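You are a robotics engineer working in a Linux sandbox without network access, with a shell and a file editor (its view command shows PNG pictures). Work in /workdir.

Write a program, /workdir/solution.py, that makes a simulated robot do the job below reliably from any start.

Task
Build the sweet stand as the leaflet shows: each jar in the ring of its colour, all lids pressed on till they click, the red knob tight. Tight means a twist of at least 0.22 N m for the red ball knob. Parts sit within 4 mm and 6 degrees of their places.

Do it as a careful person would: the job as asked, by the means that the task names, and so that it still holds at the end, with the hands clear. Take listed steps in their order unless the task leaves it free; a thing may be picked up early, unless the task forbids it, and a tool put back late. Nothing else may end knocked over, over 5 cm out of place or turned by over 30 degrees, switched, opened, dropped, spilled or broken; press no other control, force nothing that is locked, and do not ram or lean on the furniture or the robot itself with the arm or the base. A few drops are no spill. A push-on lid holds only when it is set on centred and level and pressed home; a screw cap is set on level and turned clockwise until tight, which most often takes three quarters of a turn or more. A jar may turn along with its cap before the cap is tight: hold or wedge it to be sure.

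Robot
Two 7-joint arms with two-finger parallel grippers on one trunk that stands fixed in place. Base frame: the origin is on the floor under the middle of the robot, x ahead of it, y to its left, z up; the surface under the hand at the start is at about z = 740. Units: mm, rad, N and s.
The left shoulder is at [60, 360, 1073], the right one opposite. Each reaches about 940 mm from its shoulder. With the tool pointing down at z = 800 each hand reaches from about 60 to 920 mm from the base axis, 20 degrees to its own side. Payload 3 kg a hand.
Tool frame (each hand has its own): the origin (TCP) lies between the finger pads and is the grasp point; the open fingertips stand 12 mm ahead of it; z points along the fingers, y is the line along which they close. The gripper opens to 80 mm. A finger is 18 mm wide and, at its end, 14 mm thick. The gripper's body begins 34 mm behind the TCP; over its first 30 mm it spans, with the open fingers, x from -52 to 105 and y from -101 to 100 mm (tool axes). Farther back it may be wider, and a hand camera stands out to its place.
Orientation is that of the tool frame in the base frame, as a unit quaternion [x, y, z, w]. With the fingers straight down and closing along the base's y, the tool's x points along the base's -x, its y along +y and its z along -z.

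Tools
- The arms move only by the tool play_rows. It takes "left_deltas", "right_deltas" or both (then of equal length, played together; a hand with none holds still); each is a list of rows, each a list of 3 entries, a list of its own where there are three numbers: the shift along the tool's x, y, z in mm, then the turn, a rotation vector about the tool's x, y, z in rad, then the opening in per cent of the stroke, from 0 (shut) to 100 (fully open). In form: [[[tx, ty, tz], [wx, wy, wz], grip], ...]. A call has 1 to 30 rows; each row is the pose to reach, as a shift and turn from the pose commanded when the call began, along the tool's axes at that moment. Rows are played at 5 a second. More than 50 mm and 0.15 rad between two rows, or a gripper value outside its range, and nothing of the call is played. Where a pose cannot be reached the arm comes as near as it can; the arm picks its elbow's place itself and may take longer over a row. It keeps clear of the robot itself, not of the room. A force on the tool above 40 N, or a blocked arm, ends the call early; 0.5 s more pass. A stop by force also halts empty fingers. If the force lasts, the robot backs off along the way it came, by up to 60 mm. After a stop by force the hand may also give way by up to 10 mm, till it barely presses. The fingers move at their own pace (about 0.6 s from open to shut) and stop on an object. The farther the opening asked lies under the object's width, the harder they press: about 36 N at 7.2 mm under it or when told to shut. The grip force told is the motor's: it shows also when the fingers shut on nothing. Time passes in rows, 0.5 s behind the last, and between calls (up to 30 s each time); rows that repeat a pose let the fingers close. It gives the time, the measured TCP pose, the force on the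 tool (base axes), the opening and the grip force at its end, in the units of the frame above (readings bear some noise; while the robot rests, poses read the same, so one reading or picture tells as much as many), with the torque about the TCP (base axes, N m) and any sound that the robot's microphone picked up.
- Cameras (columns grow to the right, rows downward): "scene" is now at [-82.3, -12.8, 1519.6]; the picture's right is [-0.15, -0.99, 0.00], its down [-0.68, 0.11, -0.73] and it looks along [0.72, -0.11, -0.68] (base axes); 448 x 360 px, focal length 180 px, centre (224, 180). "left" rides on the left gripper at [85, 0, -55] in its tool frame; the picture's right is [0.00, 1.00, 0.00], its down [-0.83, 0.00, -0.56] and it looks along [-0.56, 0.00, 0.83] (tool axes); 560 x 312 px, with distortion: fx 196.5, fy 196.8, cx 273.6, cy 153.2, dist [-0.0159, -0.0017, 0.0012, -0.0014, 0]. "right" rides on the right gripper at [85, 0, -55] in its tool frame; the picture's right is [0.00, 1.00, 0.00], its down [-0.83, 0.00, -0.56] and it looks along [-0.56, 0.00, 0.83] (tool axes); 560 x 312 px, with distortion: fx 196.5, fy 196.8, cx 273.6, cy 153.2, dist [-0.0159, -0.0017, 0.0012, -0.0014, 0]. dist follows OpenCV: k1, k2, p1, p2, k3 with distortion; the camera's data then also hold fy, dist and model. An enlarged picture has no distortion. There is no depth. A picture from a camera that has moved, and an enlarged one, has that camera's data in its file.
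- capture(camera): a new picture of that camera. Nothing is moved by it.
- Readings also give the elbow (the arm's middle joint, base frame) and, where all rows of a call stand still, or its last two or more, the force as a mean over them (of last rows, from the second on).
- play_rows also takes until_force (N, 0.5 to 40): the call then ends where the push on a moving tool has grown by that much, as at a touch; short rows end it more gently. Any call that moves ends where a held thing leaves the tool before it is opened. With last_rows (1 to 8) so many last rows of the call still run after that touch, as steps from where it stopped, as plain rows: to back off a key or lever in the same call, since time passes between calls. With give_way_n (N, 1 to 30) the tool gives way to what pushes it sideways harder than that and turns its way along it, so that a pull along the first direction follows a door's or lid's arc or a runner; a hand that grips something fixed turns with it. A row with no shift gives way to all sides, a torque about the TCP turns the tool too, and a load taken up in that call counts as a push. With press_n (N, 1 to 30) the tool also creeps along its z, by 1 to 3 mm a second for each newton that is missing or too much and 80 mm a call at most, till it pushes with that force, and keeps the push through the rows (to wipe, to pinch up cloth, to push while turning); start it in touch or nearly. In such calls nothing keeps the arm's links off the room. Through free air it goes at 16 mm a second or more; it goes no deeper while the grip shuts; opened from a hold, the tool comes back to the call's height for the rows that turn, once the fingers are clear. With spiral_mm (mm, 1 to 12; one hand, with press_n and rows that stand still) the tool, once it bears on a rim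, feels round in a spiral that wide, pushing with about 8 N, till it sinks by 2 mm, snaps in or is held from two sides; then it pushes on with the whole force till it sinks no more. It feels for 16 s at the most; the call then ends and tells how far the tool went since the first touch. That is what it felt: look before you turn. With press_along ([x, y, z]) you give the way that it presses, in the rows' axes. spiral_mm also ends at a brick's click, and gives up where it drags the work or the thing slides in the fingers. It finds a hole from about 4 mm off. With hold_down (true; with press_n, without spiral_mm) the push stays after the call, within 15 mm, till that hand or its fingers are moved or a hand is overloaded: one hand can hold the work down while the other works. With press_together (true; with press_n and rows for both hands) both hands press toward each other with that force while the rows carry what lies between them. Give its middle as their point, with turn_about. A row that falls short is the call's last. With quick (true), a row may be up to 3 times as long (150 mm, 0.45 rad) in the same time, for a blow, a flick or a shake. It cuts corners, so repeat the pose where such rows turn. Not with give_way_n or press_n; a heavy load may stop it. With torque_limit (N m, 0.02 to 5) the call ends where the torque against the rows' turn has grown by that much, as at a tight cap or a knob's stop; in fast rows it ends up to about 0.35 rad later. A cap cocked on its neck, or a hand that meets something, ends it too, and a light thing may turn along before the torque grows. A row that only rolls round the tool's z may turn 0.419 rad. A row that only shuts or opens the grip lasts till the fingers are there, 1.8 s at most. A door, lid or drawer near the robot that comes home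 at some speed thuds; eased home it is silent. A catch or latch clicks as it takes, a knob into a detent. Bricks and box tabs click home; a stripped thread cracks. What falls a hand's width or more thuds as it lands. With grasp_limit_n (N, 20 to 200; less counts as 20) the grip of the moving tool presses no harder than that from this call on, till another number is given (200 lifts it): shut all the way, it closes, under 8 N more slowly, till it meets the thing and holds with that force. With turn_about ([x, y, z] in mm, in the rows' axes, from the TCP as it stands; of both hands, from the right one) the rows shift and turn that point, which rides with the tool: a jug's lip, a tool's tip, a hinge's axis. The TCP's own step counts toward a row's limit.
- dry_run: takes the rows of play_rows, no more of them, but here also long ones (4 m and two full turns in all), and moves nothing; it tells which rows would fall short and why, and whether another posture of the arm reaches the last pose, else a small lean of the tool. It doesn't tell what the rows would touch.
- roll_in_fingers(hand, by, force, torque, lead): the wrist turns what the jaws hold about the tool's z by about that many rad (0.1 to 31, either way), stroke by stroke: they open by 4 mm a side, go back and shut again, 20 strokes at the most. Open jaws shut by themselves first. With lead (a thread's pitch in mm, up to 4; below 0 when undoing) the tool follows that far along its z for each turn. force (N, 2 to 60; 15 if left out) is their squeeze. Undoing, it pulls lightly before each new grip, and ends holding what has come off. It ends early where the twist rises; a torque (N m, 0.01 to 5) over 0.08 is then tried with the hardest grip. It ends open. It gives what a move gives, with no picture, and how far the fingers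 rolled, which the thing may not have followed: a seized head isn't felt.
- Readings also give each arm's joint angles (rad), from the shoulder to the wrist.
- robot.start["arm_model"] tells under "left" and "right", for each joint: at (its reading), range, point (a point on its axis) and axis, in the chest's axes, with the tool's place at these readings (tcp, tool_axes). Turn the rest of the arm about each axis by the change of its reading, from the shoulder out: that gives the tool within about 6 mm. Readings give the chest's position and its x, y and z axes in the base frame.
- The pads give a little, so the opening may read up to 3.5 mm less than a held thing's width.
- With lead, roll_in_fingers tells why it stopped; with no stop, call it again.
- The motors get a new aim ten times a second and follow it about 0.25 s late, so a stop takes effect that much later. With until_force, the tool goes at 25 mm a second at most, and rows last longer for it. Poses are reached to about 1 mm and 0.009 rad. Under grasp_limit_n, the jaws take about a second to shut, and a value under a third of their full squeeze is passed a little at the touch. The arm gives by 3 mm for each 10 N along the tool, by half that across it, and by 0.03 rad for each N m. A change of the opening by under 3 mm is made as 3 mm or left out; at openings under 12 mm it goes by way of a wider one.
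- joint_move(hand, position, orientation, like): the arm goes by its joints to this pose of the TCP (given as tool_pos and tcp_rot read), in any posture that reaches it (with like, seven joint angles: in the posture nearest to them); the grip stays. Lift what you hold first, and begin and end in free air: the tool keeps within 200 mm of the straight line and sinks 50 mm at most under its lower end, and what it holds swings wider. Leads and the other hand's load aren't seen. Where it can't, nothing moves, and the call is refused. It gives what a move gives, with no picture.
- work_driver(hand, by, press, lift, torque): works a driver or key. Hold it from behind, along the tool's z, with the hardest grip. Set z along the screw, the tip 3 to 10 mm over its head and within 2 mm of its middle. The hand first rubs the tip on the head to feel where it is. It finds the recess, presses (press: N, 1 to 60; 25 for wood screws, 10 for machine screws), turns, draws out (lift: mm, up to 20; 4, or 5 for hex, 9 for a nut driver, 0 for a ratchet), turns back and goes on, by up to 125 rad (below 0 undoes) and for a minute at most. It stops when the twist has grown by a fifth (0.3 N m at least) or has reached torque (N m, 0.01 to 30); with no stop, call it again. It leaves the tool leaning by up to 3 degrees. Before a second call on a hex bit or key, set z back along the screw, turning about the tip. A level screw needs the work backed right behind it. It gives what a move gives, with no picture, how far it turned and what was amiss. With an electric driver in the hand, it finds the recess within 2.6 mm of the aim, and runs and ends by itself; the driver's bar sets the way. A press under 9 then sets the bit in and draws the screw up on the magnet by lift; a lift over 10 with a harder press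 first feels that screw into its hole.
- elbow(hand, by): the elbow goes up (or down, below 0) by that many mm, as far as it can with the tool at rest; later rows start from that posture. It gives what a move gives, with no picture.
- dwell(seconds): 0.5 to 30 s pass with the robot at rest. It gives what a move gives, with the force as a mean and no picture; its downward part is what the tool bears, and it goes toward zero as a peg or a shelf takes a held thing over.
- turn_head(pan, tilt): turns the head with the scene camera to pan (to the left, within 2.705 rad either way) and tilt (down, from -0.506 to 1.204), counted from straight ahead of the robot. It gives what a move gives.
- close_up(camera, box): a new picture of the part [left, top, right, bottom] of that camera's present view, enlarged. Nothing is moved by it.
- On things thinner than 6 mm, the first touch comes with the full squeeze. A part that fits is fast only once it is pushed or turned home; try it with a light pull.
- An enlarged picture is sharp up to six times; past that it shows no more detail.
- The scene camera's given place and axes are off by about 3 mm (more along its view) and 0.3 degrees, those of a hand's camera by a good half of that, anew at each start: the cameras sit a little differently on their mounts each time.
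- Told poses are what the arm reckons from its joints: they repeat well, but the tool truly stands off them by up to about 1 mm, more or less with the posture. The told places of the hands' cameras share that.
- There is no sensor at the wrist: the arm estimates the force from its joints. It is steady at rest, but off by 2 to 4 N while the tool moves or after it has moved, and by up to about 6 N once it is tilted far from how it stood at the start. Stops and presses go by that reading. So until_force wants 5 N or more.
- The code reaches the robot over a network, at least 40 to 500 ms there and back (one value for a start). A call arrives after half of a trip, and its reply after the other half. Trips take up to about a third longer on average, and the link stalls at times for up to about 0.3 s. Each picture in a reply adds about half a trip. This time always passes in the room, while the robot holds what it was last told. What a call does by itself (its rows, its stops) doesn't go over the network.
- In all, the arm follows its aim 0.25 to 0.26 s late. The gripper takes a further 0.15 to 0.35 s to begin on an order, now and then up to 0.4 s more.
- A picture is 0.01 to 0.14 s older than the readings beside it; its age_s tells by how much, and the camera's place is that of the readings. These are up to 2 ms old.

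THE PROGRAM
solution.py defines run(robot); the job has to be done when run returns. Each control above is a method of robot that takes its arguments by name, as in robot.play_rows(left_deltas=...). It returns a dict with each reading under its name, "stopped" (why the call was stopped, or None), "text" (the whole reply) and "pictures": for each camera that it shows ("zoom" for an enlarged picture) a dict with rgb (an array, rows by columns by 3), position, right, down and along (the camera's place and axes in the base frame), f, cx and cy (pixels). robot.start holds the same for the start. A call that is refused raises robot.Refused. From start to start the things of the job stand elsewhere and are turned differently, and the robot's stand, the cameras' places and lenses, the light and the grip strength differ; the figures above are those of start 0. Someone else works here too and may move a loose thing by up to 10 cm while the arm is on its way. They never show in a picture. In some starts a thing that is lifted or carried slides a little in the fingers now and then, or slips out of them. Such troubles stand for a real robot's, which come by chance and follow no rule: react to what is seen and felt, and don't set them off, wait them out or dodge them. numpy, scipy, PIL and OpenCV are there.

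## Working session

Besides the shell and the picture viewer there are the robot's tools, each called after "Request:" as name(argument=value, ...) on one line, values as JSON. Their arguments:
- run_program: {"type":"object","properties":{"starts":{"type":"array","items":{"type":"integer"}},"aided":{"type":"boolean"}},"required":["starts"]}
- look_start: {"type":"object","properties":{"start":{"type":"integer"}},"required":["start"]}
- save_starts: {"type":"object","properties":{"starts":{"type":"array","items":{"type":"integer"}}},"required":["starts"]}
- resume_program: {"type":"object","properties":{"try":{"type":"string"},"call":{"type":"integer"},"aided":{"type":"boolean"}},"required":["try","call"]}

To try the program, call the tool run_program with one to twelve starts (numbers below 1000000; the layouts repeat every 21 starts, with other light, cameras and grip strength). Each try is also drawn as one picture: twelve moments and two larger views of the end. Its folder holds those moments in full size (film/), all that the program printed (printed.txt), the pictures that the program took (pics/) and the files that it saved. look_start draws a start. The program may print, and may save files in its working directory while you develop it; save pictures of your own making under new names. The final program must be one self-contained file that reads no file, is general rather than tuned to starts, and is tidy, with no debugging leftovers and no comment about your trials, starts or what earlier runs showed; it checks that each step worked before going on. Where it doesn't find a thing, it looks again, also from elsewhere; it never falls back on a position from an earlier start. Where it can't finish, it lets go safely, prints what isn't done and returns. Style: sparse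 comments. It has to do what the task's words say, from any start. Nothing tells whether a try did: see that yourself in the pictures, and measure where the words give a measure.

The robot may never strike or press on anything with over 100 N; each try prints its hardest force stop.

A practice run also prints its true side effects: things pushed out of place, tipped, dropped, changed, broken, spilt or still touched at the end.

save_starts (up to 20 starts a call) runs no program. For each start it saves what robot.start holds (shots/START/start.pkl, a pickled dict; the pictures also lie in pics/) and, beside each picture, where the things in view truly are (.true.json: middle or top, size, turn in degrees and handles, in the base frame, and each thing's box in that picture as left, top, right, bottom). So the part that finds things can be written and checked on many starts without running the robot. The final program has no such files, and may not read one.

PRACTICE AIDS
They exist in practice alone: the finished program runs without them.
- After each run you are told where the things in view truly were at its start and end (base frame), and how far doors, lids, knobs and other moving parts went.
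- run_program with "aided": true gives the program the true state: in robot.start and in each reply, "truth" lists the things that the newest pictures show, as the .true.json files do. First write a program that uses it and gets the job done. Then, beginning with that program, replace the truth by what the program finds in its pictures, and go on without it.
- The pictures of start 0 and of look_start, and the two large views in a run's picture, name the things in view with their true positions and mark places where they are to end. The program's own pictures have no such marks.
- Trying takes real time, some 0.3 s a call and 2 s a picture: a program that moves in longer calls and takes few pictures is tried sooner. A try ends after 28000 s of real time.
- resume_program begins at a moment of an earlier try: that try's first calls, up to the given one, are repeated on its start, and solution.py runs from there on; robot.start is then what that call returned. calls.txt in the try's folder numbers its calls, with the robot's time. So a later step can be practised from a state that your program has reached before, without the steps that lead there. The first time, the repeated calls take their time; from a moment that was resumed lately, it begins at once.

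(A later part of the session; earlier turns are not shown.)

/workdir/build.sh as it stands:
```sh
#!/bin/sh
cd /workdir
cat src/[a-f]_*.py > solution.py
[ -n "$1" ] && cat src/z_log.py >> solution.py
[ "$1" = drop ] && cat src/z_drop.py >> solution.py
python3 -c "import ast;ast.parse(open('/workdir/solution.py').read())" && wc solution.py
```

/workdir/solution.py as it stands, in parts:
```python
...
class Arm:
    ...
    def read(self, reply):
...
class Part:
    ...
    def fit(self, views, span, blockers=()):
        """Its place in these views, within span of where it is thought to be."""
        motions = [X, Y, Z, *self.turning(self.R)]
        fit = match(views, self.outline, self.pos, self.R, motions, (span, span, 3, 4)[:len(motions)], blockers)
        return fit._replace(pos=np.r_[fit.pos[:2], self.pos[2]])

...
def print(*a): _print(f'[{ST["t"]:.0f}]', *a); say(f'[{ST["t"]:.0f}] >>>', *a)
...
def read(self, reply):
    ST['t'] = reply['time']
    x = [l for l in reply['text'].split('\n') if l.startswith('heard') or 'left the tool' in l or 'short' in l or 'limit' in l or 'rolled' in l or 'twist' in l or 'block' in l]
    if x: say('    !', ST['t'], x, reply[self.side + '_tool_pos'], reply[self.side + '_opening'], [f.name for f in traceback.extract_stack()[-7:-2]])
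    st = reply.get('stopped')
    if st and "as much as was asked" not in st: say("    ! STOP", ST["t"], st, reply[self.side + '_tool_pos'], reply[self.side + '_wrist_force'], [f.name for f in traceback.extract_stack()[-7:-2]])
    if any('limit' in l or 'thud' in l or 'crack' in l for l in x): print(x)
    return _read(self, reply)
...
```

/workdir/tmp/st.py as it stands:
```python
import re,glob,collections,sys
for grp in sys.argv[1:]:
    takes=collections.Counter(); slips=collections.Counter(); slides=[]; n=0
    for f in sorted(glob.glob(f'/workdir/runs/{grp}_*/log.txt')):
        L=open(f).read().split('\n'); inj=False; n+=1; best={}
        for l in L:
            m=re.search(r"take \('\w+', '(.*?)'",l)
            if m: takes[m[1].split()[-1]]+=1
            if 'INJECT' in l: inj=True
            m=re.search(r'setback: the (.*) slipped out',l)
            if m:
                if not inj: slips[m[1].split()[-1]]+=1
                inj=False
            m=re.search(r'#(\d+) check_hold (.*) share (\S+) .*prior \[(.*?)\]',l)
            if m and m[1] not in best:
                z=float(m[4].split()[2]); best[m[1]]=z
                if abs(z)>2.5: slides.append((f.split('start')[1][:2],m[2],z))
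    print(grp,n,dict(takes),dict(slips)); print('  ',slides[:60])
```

Request:
run_program(starts=[79,80,82,73], aided=true)

```text
start 79: the program ran to its end; ended at 1062 s after 575 calls; force stops 0; side effects: none; picture: runs/033_start79/film.png
truly, at the start (base frame, mm): sweet stand base middle [732.0, -215.0, 874.0], turned -90.0 degrees; red sweet jar middle [724.0, 138.0, 781.0], turned 105.0 degrees; yellow sweet jar middle [611.0, 67.0, 781.0], turned 24.0 degrees; green sweet jar middle [824.0, -4.0, 781.0], turned 102.0 degrees; blue sweet jar middle [617.0, 218.0, 781.0], turned 10.0 degrees; orange sweet jar middle [609.0, -9.0, 781.0], turned 86.0 degrees; pink sweet jar middle [738.0, 54.0, 781.0], turned 157.0 degrees; purple sweet jar middle [614.0, 142.0, 781.0], turned -114.0 degrees; white sweet jar middle [727.0, 214.0, 781.0], turned 173.0 degrees; long spacer sleeve middle [837.0, 210.0, 806.0], turned -2.0 degrees; short spacer sleeve middle [801.0, 109.0, 774.0], turned 73.0 degrees; upper tier middle [777.0, -557.0, 764.0], turned -90.0 degrees; jar lid middle [545.0, -239.0, 754.0], turned 13.0 degrees; jar lid middle [675.0, -386.0, 758.0], turned 0.0 degrees; jar lid middle [755.0, -386.0, 758.0], turned 0.0 degrees; jar lid middle [823.0, -375.0, 758.0], turned 89.0 degrees
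truly, at the end (base frame, mm): sweet stand base middle [732.0, -215.0, 874.0], turned -90.0 degrees; red sweet jar middle [657.0, -216.0, 813.0], turned 50.0 degrees; yellow sweet jar middle [710.0, -289.0, 813.0], turned 0.0 degrees; green sweet jar middle [795.0, -259.0, 813.0], turned 177.0 degrees; blue sweet jar middle [793.0, -170.0, 813.0], turned -130.0 degrees; orange sweet jar middle [709.0, -143.0, 813.0], turned -19.0 degrees; pink sweet jar middle [707.0, -260.0, 943.0], turned -173.0 degrees; purple sweet jar middle [785.0, -214.0, 943.0], turned -130.0 degrees; white sweet jar middle [705.0, -171.0, 943.0], turned 74.0 degrees; long spacer sleeve middle [731.0, -215.0, 838.0], turned -57.0 degrees; short spacer sleeve middle [732.0, -215.0, 971.0], turned 31.0 degrees; upper tier middle [732.0, -215.0, 921.0], turned -89.0 degrees; jar lid middle [707.0, -260.0, 986.0], turned 28.0 degrees; jar lid middle [793.0, -170.0, 856.0], turned -120.0 degrees; jar lid middle [710.0, -289.0, 856.0], turned -30.0 degrees; jar lid middle [795.0, -259.0, 856.0], turned 113.0 degrees
[1062] The stand is built.
[1062] cpu 81

start 80: the program ran to its end; ended at 1142 s after 625 calls; force stops 0; side effects: none; picture: runs/033_start80/film.png
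truly, at the start (base frame, mm): sweet stand base middle [784.0, -207.0, 874.0], turned -89.0 degrees; red sweet jar middle [717.0, 146.0, 781.0], turned 110.0 degrees; yellow sweet jar middle [611.0, 65.0, 781.0], turned 29.0 degrees; green sweet jar middle [724.0, -6.0, 781.0], turned 15.0 degrees; blue sweet jar middle [705.0, 231.0, 781.0], turned -64.0 degrees; orange sweet jar middle [614.0, -11.0, 781.0], turned 91.0 degrees; pink sweet jar middle [721.0, 70.0, 781.0], turned -172.0 degrees; purple sweet jar middle [629.0, 184.0, 781.0], turned 94.0 degrees; white sweet jar middle [836.0, 141.0, 781.0], turned -58.0 degrees; long spacer sleeve middle [824.0, 227.0, 806.0], turned 3.0 degrees; short spacer sleeve middle [827.0, 42.0, 774.0], turned -117.0 degrees; upper tier middle [770.0, -559.0, 764.0], turned -93.0 degrees; jar lid middle [610.0, -195.0, 754.0], turned -5.0 degrees; jar lid middle [676.0, -384.0, 758.0], turned -3.0 degrees; jar lid middle [755.0, -387.0, 758.0], turned -3.0 degrees; jar lid middle [835.0, -412.0, 758.0], turned -33.0 degrees
truly, at the end (base frame, mm): sweet stand base middle [784.0, -207.0, 874.0], turned -89.0 degrees; red sweet jar middle [709.0, -208.0, 813.0], turned 70.0 degrees; yellow sweet jar middle [763.0, -280.0, 813.0], turned -2.0 degrees; green sweet jar middle [848.0, -251.0, 813.0], turned 31.0 degrees; blue sweet jar middle [846.0, -161.0, 813.0], turned 166.0 degrees; orange sweet jar middle [760.0, -135.0, 813.0], turned -14.0 degrees; pink sweet jar middle [759.0, -252.0, 943.0], turned -148.0 degrees; purple sweet jar middle [836.0, -206.0, 943.0], turned 25.0 degrees; white sweet jar middle [758.0, -163.0, 943.0], turned -168.0 degrees; long spacer sleeve middle [785.0, -208.0, 838.0], turned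 -67.0 degrees; short spacer sleeve middle [783.0, -207.0, 971.0], turned -118.0 degrees; upper tier middle [783.0, -207.0, 921.0], turned -89.0 degrees; jar lid middle [836.0, -206.0, 986.0], turned 0.0 degrees; jar lid middle [709.0, -208.0, 856.0], turned -2.0 degrees; jar lid middle [763.0, -280.0, 856.0], turned -13.0 degrees; jar lid middle [848.0, -251.0, 856.0], turned 8.0 degrees
[480] setback: the upper tier is not where it was
[1142] The stand is built.
[1142] cpu 100

start 82: the program ran to its end; ended at 1295 s after 728 calls; force stops 0; side effects: none; picture: runs/033_start82/film.png
truly, at the start (base frame, mm): sweet stand base middle [773.0, -209.0, 874.0], turned -92.0 degrees; red sweet jar middle [776.0, 137.0, 781.0], turned 102.0 degrees; yellow sweet jar middle [659.0, 72.0, 781.0], turned 20.0 degrees; green sweet jar middle [761.0, -14.0, 781.0], turned 7.0 degrees; blue sweet jar middle [674.0, 224.0, 781.0], turned 7.0 degrees; orange sweet jar middle [652.0, -3.0, 781.0], turned 83.0 degrees; pink sweet jar middle [769.0, 62.0, 781.0], turned 180.0 degrees; purple sweet jar middle [667.0, 148.0, 781.0], turned -118.0 degrees; white sweet jar middle [783.0, 213.0, 781.0], turned 170.0 degrees; long spacer sleeve middle [893.0, 202.0, 806.0], turned -6.0 degrees; short spacer sleeve middle [833.0, 20.0, 774.0], turned -92.0 degrees; upper tier middle [809.0, -575.0, 764.0], turned -91.0 degrees; jar lid middle [602.0, -305.0, 754.0], turned 91.0 degrees; jar lid middle [709.0, -402.0, 758.0], turned -1.0 degrees; jar lid middle [789.0, -403.0, 758.0], turned -1.0 degrees; jar lid middle [869.0, -405.0, 758.0], turned -1.0 degrees
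truly, at the end (base frame, mm): sweet stand base middle [773.0, -209.0, 874.0], turned -92.0 degrees; red sweet jar middle [698.0, -206.0, 813.0], turned 88.0 degrees; yellow sweet jar middle [749.0, -280.0, 813.0], turned 1.0 degrees; green sweet jar middle [834.0, -254.0, 813.0], turned -17.0 degrees; blue sweet jar middle [836.0, -165.0, 813.0], turned -123.0 degrees; orange sweet jar middle [753.0, -136.0, 813.0], turned -22.0 degrees; pink sweet jar middle [747.0, -252.0, 943.0], turned -151.0 degrees; purple sweet jar middle [826.0, -210.0, 943.0], turned 127.0 degrees; white sweet jar middle [749.0, -164.0, 943.0], turned 60.0 degrees; long spacer sleeve middle [773.0, -209.0, 838.0], turned -65.0 degrees; short spacer sleeve middle [773.0, -209.0, 971.0], turned -155.0 degrees; upper tier middle [773.0, -209.0, 921.0], turned -92.0 degrees; jar lid middle [747.0, -252.0, 986.0], turned 136.0 degrees; jar lid middle [836.0, -165.0, 856.0], turned -76.0 degrees; jar lid middle [749.0, -280.0, 856.0], turned 70.0 degrees; jar lid middle [834.0, -254.0, 856.0], turned 94.0 degrees
[119] setback: the red jar is not where it was
[176] setback: the red jar slipped out
[384] setback: the yellow jar is not where it was
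[1295] The stand is built.
[1295] cpu 109

start 73: the program ran to its end; ended at 1370 s after 687 calls; force stops 0; side effects: none; picture: runs/033_start73/film.png
truly, at the start (base frame, mm): sweet stand base middle [768.0, -216.0, 874.0], turned -89.0 degrees; red sweet jar middle [686.0, 138.0, 781.0], turned -89.0 degrees; yellow sweet jar middle [605.0, 62.0, 781.0], turned 26.0 degrees; green sweet jar middle [715.0, -14.0, 781.0], turned 13.0 degrees; blue sweet jar middle [683.0, 221.0, 781.0], turned -93.0 degrees; orange sweet jar middle [557.0, -226.0, 777.0], turned -60.0 degrees; pink sweet jar middle [715.0, 62.0, 781.0], turned -175.0 degrees; purple sweet jar middle [589.0, 224.0, 781.0], turned 88.0 degrees; white sweet jar middle [820.0, 144.0, 781.0], turned -115.0 degrees; long spacer sleeve middle [825.0, 214.0, 806.0], turned 0.0 degrees; short spacer sleeve middle [829.0, 267.0, 770.0], turned 35.0 degrees; upper tier middle [764.0, -566.0, 764.0], turned -90.0 degrees; jar lid middle [587.0, -122.0, 754.0], turned -141.0 degrees; jar lid middle [598.0, -389.0, 758.0], turned 70.0 degrees; jar lid middle [731.0, -432.0, 758.0], turned -87.0 degrees; jar lid middle [798.0, -434.0, 758.0], turned 90.0 degrees
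truly, at the end (base frame, mm): sweet stand base middle [768.0, -216.0, 874.0], turned -89.0 degrees; red sweet jar middle [694.0, -217.0, 813.0], turned -169.0 degrees; yellow sweet jar middle [747.0, -288.0, 813.0], turned 18.0 degrees; green sweet jar middle [832.0, -259.0, 813.0], turned 18.0 degrees; blue sweet jar middle [830.0, -170.0, 813.0], turned 167.0 degrees; orange sweet jar middle [744.0, -143.0, 813.0], turned -137.0 degrees; pink sweet jar middle [743.0, -259.0, 943.0], turned -150.0 degrees; purple sweet jar middle [821.0, -213.0, 943.0], turned 66.0 degrees; white sweet jar middle [742.0, -171.0, 943.0], turned 128.0 degrees; long spacer sleeve middle [768.0, -215.0, 838.0], turned -64.0 degrees; short spacer sleeve middle [768.0, -216.0, 971.0], turned 20.0 degrees; upper tier middle [768.0, -215.0, 921.0], turned -89.0 degrees; jar lid middle [744.0, -143.0, 856.0], turned 170.0 degrees; jar lid middle [742.0, -171.0, 986.0], turned 39.0 degrees; jar lid middle [747.0, -288.0, 856.0], turned -116.0 degrees; jar lid middle [832.0, -259.0, 856.0], turned 65.0 degrees
[109] setback: the yellow jar slipped out
[294] setback: the orange jar is not where it was
[1370] The stand is built.
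[1370] cpu 108
```

```bash
cd /workdir; python3 tmp/st.py 033; for s in 79 80 82 73; do echo == $s; grep "STOP\|refused\|search\|>>>" runs/033_start$s/log.txt | grep -v "twist\|thud'\]$\|cpu [0-9]*$" | sed 's/array//g; s/  */ /g' | cut -c1-230; done; grep -h "check_hold.*jar\|locate.*jar\|sink 77\|sink 90" runs/033_start79/log.txt | sed 's/  */ /g' | cut -c1-140 | head -70
```

```text
033 4 {'jar': 36, 'lid': 33, 'sleeve': 16, 'tier': 4, 'knob': 8} {'jar': 2}
   [('82', 'lid', 4.6)]
== 79
[1062] >>> The stand is built.
== 80
[480] >>> setback: the upper tier is not where it was
[1142] >>> The stand is built.
== 82
[119] >>> setback: the red jar is not where it was
 ! STOP 175.3 stopped in row 7 (right hand): the held thing left the tool; the commanded pose is now the measured one [802.9, 132.6, 882.9] [1.0, 0.2, 0.8] ['take', 'back_out', 'slide', 'play', 'call']
[176] >>> setback: the red jar slipped out
 [233] search ('red jar', ([806.7, 134.4, 744. ]), 0, (([806., 135., 744.]), 198.0, 0)) cpu 2.7
[384] >>> setback: the yellow jar is not where it was
 [447] search ('yellow jar', ([ 747.2, -279.6, 774.8]), 0, (([ 748., -281., 776.]), 91.0, 0)) cpu 1.0
[1295] >>> The stand is built.
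== 73
 ! STOP 107.8 stopped in row 9 (right hand): the held thing left the tool; the commanded pose is now the measured one [605.5, 61.5, 887.6] [0.4, 0.5, -1.0] ['take', 'back_out', 'slide', 'play', 'call']
[109] >>> setback: the yellow jar slipped out
 [167] search ('yellow jar', ([605.1, 64.2, 744. ]), 0, (([605., 64., 744.]), 113.0, 0)) cpu 3.2
[294] >>> setback: the orange jar is not where it was
[1370] >>> The stand is built.
 #12 locate green jar share 0.77 moved [1.2 0.6 0. ] tilt 0.0 err [ 0.3 -0.9 0. ] prior [-0.9 -1.5 0. ]
 #13 locate green jar share 0.75 moved [-0.2 -0. -0.5] tilt 0.0 err [ 0. -0.9 -0.5] prior [ 0.3 -0.9 0. ]
 #14 check_hold green jar share 0.78 moved [-0.1 -0.5 -1.7] tilt 0.5 err [-0.3 -0.8 -0.7] prior [-0.3 -0.3 1.1]
 #15 check_hold green jar share 0.76 moved [-0. -0. -0.] tilt 0.9 err [ 0.4 -0.9 -0.4] prior [ 0.4 -0.9 -0.4]
 [70] sink 772 3.4 force [-1.7 1.7 2. ] cpu 0.0
 #16 locate green jar share 0.76 moved [ 0.8 -0. -0.1] tilt 0.0 err [-0.1 -1.3 -0.1] prior [-0.9 -1.3 -0. ]
 #17 locate yellow jar share 0.84 moved [ 0.3 1.1 -0.4] tilt 0.0 err [ 1.2 -1.2 -0.4] prior [ 0.9 -2.4 0. ]
 #18 locate yellow jar share 0.87 moved [-0.2 0.4 -0.4] tilt 0.0 err [ 0.9 -0.8 -0.4] prior [ 1.2 -1.2 0. ]
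 #19 check_hold yellow jar share 0.82 moved [ 0.3 0.1 -0.5] tilt 0.2 err [ 0.3 -0.8 -0.5] prior [-0.1 -1. -0. ]
 #20 check_hold yellow jar share 0.79 moved [-0. -0. -0.1] tilt 0.0 err [ 0.2 -0.4 -0.2] prior [ 0.2 -0.3 -0.1]
 [106] sink 772 3.3 force [-2.7 -0.5 -0.5] cpu 0.0
 #21 locate yellow jar share 0.80 moved [ 0.8 -0.6 -0.5] tilt 0.0 err [ 0.4 -0.2 -0.5] prior [-0.3 0.4 -0. ]
 #22 locate red jar share 0.84 moved [ 1.4 0.8 -0.2] tilt 0.0 err [ 1. -0.6 -0.2] prior [-0.4 -1.3 0. ]
 #23 locate red jar share 0.83 moved [-0.2 0.2 -0.8] tilt 0.0 err [ 0.9 -0.4 -0.8] prior [ 1. -0.6 0. ]
 #24 check_hold red jar share 0.66 moved [-0.2 0. -0.7] tilt 0.4 err [ 0. -0.3 0.1] prior [ 0.2 -0.3 0.9]
 #24 check_hold red jar share 0.70 moved [0.6 0. 2. ] tilt 0.3 err [ 0.8 -0.3 -1.1] prior [ 0.2 -0.3 -3.1]
 #24 check_hold red jar share 0.25 moved [ 1.8 -0. 1.5] tilt 0.9 err [ 2. -0.3 -5.6] prior [ 0.2 -0.3 -7.1]
 #24 check_hold red jar share 0.29 moved [ 0.7 -0. 0.8] tilt 0.5 err [ 0.9 -0.4 -10.3] prior [ 0.2 -0.3 -11.1]
 #24 check_hold red jar share 0.22 moved [-0.3 -0. -0.8] tilt 0.3 err [ -0. -0.4 -15.9] prior [ 0.2 -0.3 -15.1]
 #24 check_hold red jar share 0.29 moved [-0.1 -0.1 -0.3] tilt 0.4 err [ 0.1 -0.4 -19.4] prior [ 0.2 -0.3 -19.1]
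 #24 check_hold red jar share 0.29 moved [ 0.7 -0. 1.2] tilt 0.3 err [ 1. -0.4 -22. ] prior [ 0.2 -0.3 -23.1]
 #24 check_hold red jar share 0.23 moved [-0.4 -0.1 -0.7] tilt 0.3 err [ -0.1 -0.4 -27.8] prior [ 0.2 -0.3 -27.1]
 #24 check_hold red jar share 0.22 moved [ 0.4 -0. 0.5] tilt 0.3 err [ 0.7 -0.4 -30.6] prior [ 0.2 -0.3 -31.1]
 #24 check_hold red jar share 0.28 moved [ 0.3 -0. 0.4] tilt 0.5 err [ 0.5 -0.3 -34.7] prior [ 0.2 -0.3 -35.1]
 #25 check_hold red jar share 0.79 moved [ 0.1 -0. -0.1] tilt 0.5 err [-0. 0.2 -0.2] prior [-0.1 0.2 -0.1]
 [141] sink 772 3.8 force [-1.7 0.9 1.8] cpu 0.0
 #26 locate red jar share 0.65 moved [ 0.1 -0.3 -0.3] tilt 0.0 err [ 0.5 -0.5 -0.3] prior [ 0.4 -0.2 -0. ]
 #27 locate blue jar share 0.84 moved [ 1.3 1.4 -0.4] tilt 0.0 err [ 1.1 -0.7 -0.4] prior [-0.2 -2.1 0. ]
 #28 locate blue jar share 0.85 moved [-0.2 0.4 -0.7] tilt 0.0 err [ 0.9 -0.3 -0.7] prior [ 1.1 -0.7 0. ]
 #29 check_hold blue jar share 0.66 moved [ 0.1 -0.3 -1. ] tilt 0.8 err [0.8 0.2 0.1] prior [0.7 0.5 1.2]
 #29 check_hold blue jar share 0.70 moved [ 0.2 -1. 2.1] tilt 0.7 err [ 0.9 -0.5 -0.7] prior [ 0.7 0.5 -2.8]
 #29 check_hold blue jar share 0.31 moved [ 0.2 -1. 1.1] tilt 1.0 err [ 0.9 -0.5 -5.8] prior [ 0.7 0.5 -6.8]
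 #29 check_hold blue jar share 0.30 moved [ 0.2 -0.8 -0.9] tilt 1.4 err [ 0.9 -0.3 -11.7] prior [ 0.7 0.5 -10.8]
 #29 check_hold blue jar share 0.31 moved [ 0.2 -0.8 -0.6] tilt 1.2 err [ 0.9 -0.3 -15.4] prior [ 0.7 0.5 -14.8]
 #29 check_hold blue jar share 0.44 moved [ 0.2 -1.1 -0.6] tilt 1.5 err [ 0.9 -0.6 -19.4] prior [ 0.7 0.5 -18.8]
 #29 check_hold blue jar share 0.34 moved [ 0.2 -0.8 1.3] tilt 0.8 err [ 0.9 -0.3 -21.5] prior [ 0.7 0.5 -22.8]
 #29 check_hold blue jar share 0.23 moved [ 0.1 -0.4 0.1] tilt 0.7 err [ 0.8 0.1 -26.7] prior [ 0.7 0.5 -26.8]
 #29 check_hold blue jar share 0.30 moved [ 0.1 -0.7 -0.5] tilt 1.6 err [ 0.8 -0.2 -31.3] prior [ 0.7 0.5 -30.8]
 #30 check_hold blue jar share 0.74 moved [ 0. -0.1 -0.1] tilt 1.2 err [0.7 0.2 0.2] prior [0.7 0.2 0.4]
 [174] sink 772 3.7 force [-2.1 -0.6 0.2] cpu 0.0
 #31 locate blue jar share 0.88 moved [ 0.5 -0.7 -0. ] tilt 0.0 err [ 0.1 -0.1 -0. ] prior [-0.4 0.6 -0. ]
 #32 locate orange jar share 0.78 moved [-0. 1.4 -0.4] tilt 0.0 err [ 0.3 -1. -0.4] prior [ 0.4 -2.4 0. ]
 #33 locate orange jar share 0.81 moved [-0.1 0.1 -0.6] tilt 0.0 err [ 0.3 -0.9 -0.6] prior [ 0.3 -1. 0. ]
 #34 check_hold orange jar share 0.74 moved [ 0.1 -0.2 -0.7] tilt 0.7 err [ 1.1 -0.4 -0.3] prior [ 1. -0.2 0.4]
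 #35 check_hold orange jar share 0.85 moved [ 0.1 -0.3 -0.6] tilt 1.0 err [ 1.1 0.1 -0.4] prior [1. 0.4 0.1]
 [203] sink 772 3.1 force [-0.9 0.6 -0.4] cpu 0.0
 #36 locate orange jar share 0.72 moved [-0.2 -0.3 -0.4] tilt 0.0 err [ 0.2 0.3 -0.4] prior [ 0.4 0.6 -0. ]
 #39 locate green jar share 0.70 moved [-0.6 -0.3 -0.4] tilt 0.0 err [ 0.2 -0.5 -0.4] prior [ 0.7 -0.2 -0. ]
 #40 locate green jar share 0.72 moved [-0.4 -0.1 -0.3] tilt 0.0 err [-0.2 -0.6 -0.3] prior [ 0.2 -0.5 -0. ]
 #43 locate yellow jar share 0.77 moved [-0.3 -0.4 -0.3] tilt 0.0 err [ 0.8 0. -0.3] prior [ 1.1 0.4 -0. ]
 #44 locate yellow jar share 0.72 moved [-0.2 -0. -0.2] tilt 0.0 err [ 0.6 0. -0.2] prior [ 0.8 0. -0. ]
 #47 locate red jar share 0.81 moved [-0.2 -0.5 -0.2] tilt 0.0 err [ 0.8 -1.2 -0.2] prior [ 1. -0.6 -0. ]
 #48 locate red jar share 0.82 moved [-0.2 0.3 0. ] tilt 0.0 err [ 0.6 -0.9 0. ] prior [ 0.8 -1.2 -0. ]
 #51 locate blue jar share 0.75 moved [-0. -0.8 0. ] tilt 0.0 err [ 0.3 -0.3 0. ] prior [ 0.3 0.5 -0. ]
 #52 locate blue jar share 0.75 moved [ 0.1 -0. -0.2] tilt 0.0 err [ 0.4 -0.4 -0.2] prior [ 0.3 -0.3 -0. ]
 #55 locate orange jar share 0.80 moved [ 0.3 -0.2 -0.1] tilt 0.0 err [ 0.5 0.1 -0.1] prior [ 0.2 0.3 -0. ]
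 #56 locate orange jar share 0.78 moved [-0. 0.1 -0.2] tilt 0.0 err [ 0.5 0.2 -0.2] prior [ 0.5 0.1 -0. ]
 #90 locate purple jar share 0.90 moved [ 0.5 1.5 -0.4] tilt 0.0 err [ 1.1 -0. -0.4] prior [ 0.7 -1.6 0. ]
 #91 locate purple jar share 0.90 moved [ 0. -0.2 -0.6] tilt 0.0 err [ 1.1 -0.3 -0.6] prior [ 1.1 -0. 0. ]
 #92 check_hold purple jar share 0.79 moved [ 0.1 0.1 -0.9] tilt 0.0 err [ 0.8 -0.8 -0.3] prior [ 0.7 -0.9 0.6]
 #93 check_hold purple jar share 0.80 moved [ 0.1 0. -0.1] tilt 0.4 err [ 0.3 -0.7 -0.1] prior [ 0.2 -0.7 0.1]
 [880] sink 902 3.6 force [-1.3 0.3 -1.6] cpu 0.0
 #94 locate purple jar share 0.68 moved [ 0.2 -0. -0.1] tilt 0.0 err [ 0.3 -0.7 -0.1] prior [ 0.1 -0.7 0. ]
 #95 locate white jar share 0.80 moved [ 1.3 0.8 -0.3] tilt 0.0 err [ 0.7 -0.5 -0.3] prior [-0.6 -1.3 0. ]
 #96 locate white jar share 0.81 moved [-0.7 0.1 -0.4] tilt 0.0 err [ 0.1 -0.4 -0.4] prior [ 0.7 -0.5 0. ]
 #97 check_hold white jar share 0.63 moved [ 0.1 -0. -1. ] tilt 0.5 err [0.1 0.7 0.3] prior [-0. 0.7 1.2]
 #97 check_hold white jar share 0.60 moved [0. 0.1 2.5] tilt 0.7 err [ 0. 0.8 -0.3] prior [-0. 0.7 -2.8]
 #97 check_hold white jar share 0.31 moved [-0. 0.1 1. ] tilt 0.5 err [-0. 0.8 -5.8] prior [-0. 0.7 -6.8]
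 #97 check_hold white jar share 0.32 moved [ 0.2 -0.1 -1. ] tilt 0.6 err [ 0.1 0.6 -11.8] prior [ -0. 0.7 -10.8]
 #97 check_hold white jar share 0.24 moved [ 0.3 -0.4 -1.2] tilt 0.9 err [ 0.3 0.3 -16. ] prior [ -0. 0.7 -14.8]
```

```bash
cd /workdir; f(){ grep -B$3 -A$4 -m1 "$2" runs/$1/log.txt | sed 's/array//g; s/  */ /g' | cut -c1-170; echo; }; f 033_start82 "red jar slipped" 5 0; f 033_start73 "yellow jar slipped" 5 0; f 033_start82 "yellow jar is not" 7 12; grep "yellow jar" runs/033_start82/log.txt | head -12 | sed 's/array//g; s/  */ /g' | cut -c1-170; f 033_start73 "orange jar is not" 4 6
```

```text
 [158] plan ('red jar', [805.0, 133.0, 744.0], (71.5, (35, 30), (35, 10))) cpu 2.4
 #33 locate red jar share 0.77 moved [-0.2 0.7 0.6] tilt 0.0 err [-0.8 0.3 0.6] prior [-0.6 -0.4 0. ]
 #34 locate red jar share 0.81 moved [-0.1 0.4 -0.2] tilt 0.0 err [-0.9 0.7 -0.2] prior [-0.8 0.3 0. ]
 ! 175.3 ['stopped in row 7 (right hand): the held thing left the tool; the commanded pose is now the measured one'] [802.9, 132.6, 882.9] 10.1 ['take', 'back_out', 'slid
 ! STOP 175.3 stopped in row 7 (right hand): the held thing left the tool; the commanded pose is now the measured one [802.9, 132.6, 882.9] [1.0, 0.2, 0.8] ['take', 'back
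[176] >>> setback: the red jar slipped out

 [85] plan ('yellow jar', [606.0, 63.0, 744.0], (47, (0, 35), (0, 30))) cpu 0.6
 #17 locate yellow jar share 0.81 moved [-0.6 -0.7 -0.3] tilt 0.0 err [-0. -0.1 -0.3] prior [0.5 0.6 0. ]
 #18 locate yellow jar share 0.83 moved [-0. -0.2 -0.5] tilt 0.0 err [-0.1 -0.3 -0.5] prior [-0. -0.1 0. ]
 ! 107.8 ['stopped in row 9 (right hand): the held thing left the tool; the commanded pose is now the measured one'] [605.5, 61.5, 887.6] 42.9 ['take', 'back_out', 'slide
 ! STOP 107.8 stopped in row 9 (right hand): the held thing left the tool; the commanded pose is now the measured one [605.5, 61.5, 887.6] [0.4, 0.5, -1.0] ['take', 'back
[109] >>> setback: the yellow jar slipped out

 [366] close_jar green jar DONE cpu 2.2
 [366] plan ('lid', [788.0, -404.0, 744.0], (20.5, (0, -40), (0, -70))) cpu 0.6
 #66 locate lid share 0.95 moved [0.5 0.6 0.7] tilt 0.0 err [-0.3 0. 0.7] prior [-0.8 -0.6 0. ]
 #67 locate lid share 0.88 moved [ 0.1 0.3 -0.1] tilt 0.0 err [-0.2 0.3 -0.1] prior [-0.3 0. 0. ]
 [384] take ('right', 'lid', 14.6) cpu 0.3
 #68 check_hold lid share 0.82 moved [-0.1 0.4 -0.5] tilt 0.5 err [-0.8 0.6 0.2] prior [-0.7 0.2 0.7]
 #68 locate yellow jar share 0.44 moved [ 0.2 -0.1 -0.1] tilt 0.0 err [-1. 1.7 -0.1] prior [-1.2 1.8 -0. ]
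[384] >>> setback: the yellow jar is not where it was
 #69 check_hold lid share 0.96 moved [ 0. -0. -0.1] tilt 0.0 err [-0.6 0.3 0.2] prior [-0.6 0.4 0.3]
 [398] sink 732 12.2 force [ 0.8 1. -1.1] cpu 0.0
 [438] survey ['yellow jar'] cpu 1.1
 [447] seek ('yellow jar', ([ 746.8, -279.2, 813.5]), '->', ([ 747.2, -279.6, 774.8]), 0, 0.64, 299) cpu 1.0
 [447] search ('yellow jar', ([ 747.2, -279.6, 774.8]), 0, (([ 748., -281., 776.]), 91.0, 0)) cpu 1.0
 [447] plan ('lid', [660.0, 20.0, 744.0], (20.5, (0, 35), (0, 30))) cpu 0.6
 #82 locate lid share 0.83 moved [-0.4 -0.2 0.9] tilt 0.0 err [-1. 0.3 0.9] prior [-0.6 0.6 0. ]
 #83 locate lid share 0.87 moved [-0.1 -0. 0.1] tilt 0.0 err [-1.1 0.3 0.1] prior [-1. 0.3 0. ]
 [469] take ('right', 'lid', 14.6) cpu 1.4
 #84 check_hold lid share 0.86 moved [ 0. 0.1 -0.3] tilt 0.0 err [-0.4 0.4 0.8] prior [-0.5 0.3 1.1]
 #84 locate yellow jar share 0.72 moved [ 0.7 -0.1 0.1] tilt 0.0 err [-0.1 1.3 -1.1] prior [-0.8 1.4 -1.2]
 #85 check_hold lid share 0.89 moved [ 0.1 0.1 -0.1] tilt 0.0 err [-0.5 0.4 0.5] prior [-0.6 0.3 0.6]

 [71] plan ('yellow jar', [659.0, 73.0, 744.0], (47, (0, 50), (0, 30))) cpu 0.6
 #17 locate yellow jar share 0.89 moved [-0.8 0.1 0.3] tilt 0.0 err [-0.8 0.7 0.3] prior [0. 0.6 0. ]
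 #18 locate yellow jar share 0.86 moved [-0.1 -0.1 0.1] tilt 0.0 err [-0.8 0.6 0.1] prior [-0.8 0.7 0. ]
 [97] take ('right', 'yellow jar', 53.0) cpu 3.2
 #19 check_hold yellow jar share 0.80 moved [ 0.5 0.3 -0.6] tilt 0.4 err [-0.5 0.7 -0.5] prior [-0.9 0.4 0.2]
 #20 check_hold yellow jar share 0.76 moved [ 0.1 0. -0.1] tilt 0.4 err [-0.6 0.5 0.4] prior [-0.7 0.5 0.5]
 #21 locate yellow jar share 0.79 moved [ 0.3 0.3 -0.2] tilt 0.0 err [-0.6 0.8 -0.2] prior [-0.9 0.5 0. ]
 [107] seat_jar yellow jar DONE cpu 4.1
 #68 locate yellow jar share 0.44 moved [ 0.2 -0.1 -0.1] tilt 0.0 err [-1. 1.7 -0.1] prior [-1.2 1.8 -0. ]
[384] >>> setback: the yellow jar is not where it was
 [438] survey ['yellow jar'] cpu 1.1
 [447] seek ('yellow jar', ([ 746.8, -279.2, 813.5]), '->', ([ 747.2, -279.6, 774.8]), 0, 0.64, 299) cpu 1.0
 [282] seat_jar blue jar DONE cpu 2.2
 [282] plan ('orange jar', [557.0, -225.0, 740.0], (47, (0, 10), (0, -70))) cpu 0.6
 #46 locate orange jar share 0.80 moved [ 0.3 -0.9 -0.5] tilt 0.0 err [-0. -0.3 -0.5] prior [-0.3 0.5 0. ]
 #47 locate orange jar share 0.05 moved [ 0.1 -0.4 -0.1] tilt 0.0 err [ 3. 77.2 -0.1] prior [ 3. 77.7 0. ]
[294] >>> setback: the orange jar is not where it was
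 #48 refine orange jar share 0.50 moved [-0.2 3.6 0. ] tilt 0.0 err [-0.2 1.6 0. ] prior [ 0. -2. 0.]
 [336] survey [] cpu 1.3
 [336] plan ('orange jar', [554.0, -302.0, 740.0], (47, (0, 10), (0, -70))) cpu 0.7
 #57 locate orange jar share 0.73 moved [ 0.2 -1.4 -0.3] tilt 0.0 err [-0.1 0.2 -0.3] prior [-0.2 1.6 0. ]
 #58 locate orange jar share 0.80 moved [-0.1 -0.3 -0.5] tilt 0.0 err [-0.2 -0.1 -0.5] prior [-0.1 0.2 0. ]
 [361] take ('right', 'orange jar', 53.4) cpu 0.3
```

```bash
cd /workdir; python3 tmp/pt.py <<'E'
@@ f_job.py
<<<<
        if fit.points and fit.share < max(0.25, 0.45 - 0.07 * part.misses):
====
        if fit.points and fit.share < max(0.25, 0.45 - 0.07 * (part.misses + part.fitted)):
>>>>
E
./build.sh; cp -r src tmp/src_v8; cp solution.py tmp/solution_v8.py; grep -n "open(\|pickle\|truth\|import" solution.py; python3 - <<'E'
import ast,re
s=open('/workdir/solution.py').read(); t=ast.parse(s)
names=[n.name for n in ast.walk(t) if isinstance(n,(ast.FunctionDef,ast.ClassDef))]+[x.id for n in t.body if isinstance(n,ast.Assign) for tg in n.targets for x in ast.walk(tg) if isinstance(x,ast.Name)]
print('unused:',[n for n in names if len(re.findall(r'\b'+n+r'\b',s))<2], 'longest line',max(map(len,s.split('\n'))))
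E
```

```text
patched 1
 1729 10967 85523 solution.py
2:from contextlib import suppress
3:from functools import cache
4:from typing import NamedTuple
6:import cv2
7:import numpy as np
8:from scipy.optimize import linear_sum_assignment
9:from scipy.signal import fftconvolve
10:from scipy.sparse.csgraph import dijkstra
11:from scipy.spatial.transform import Rotation
unused: ['run'] longest line 120
```

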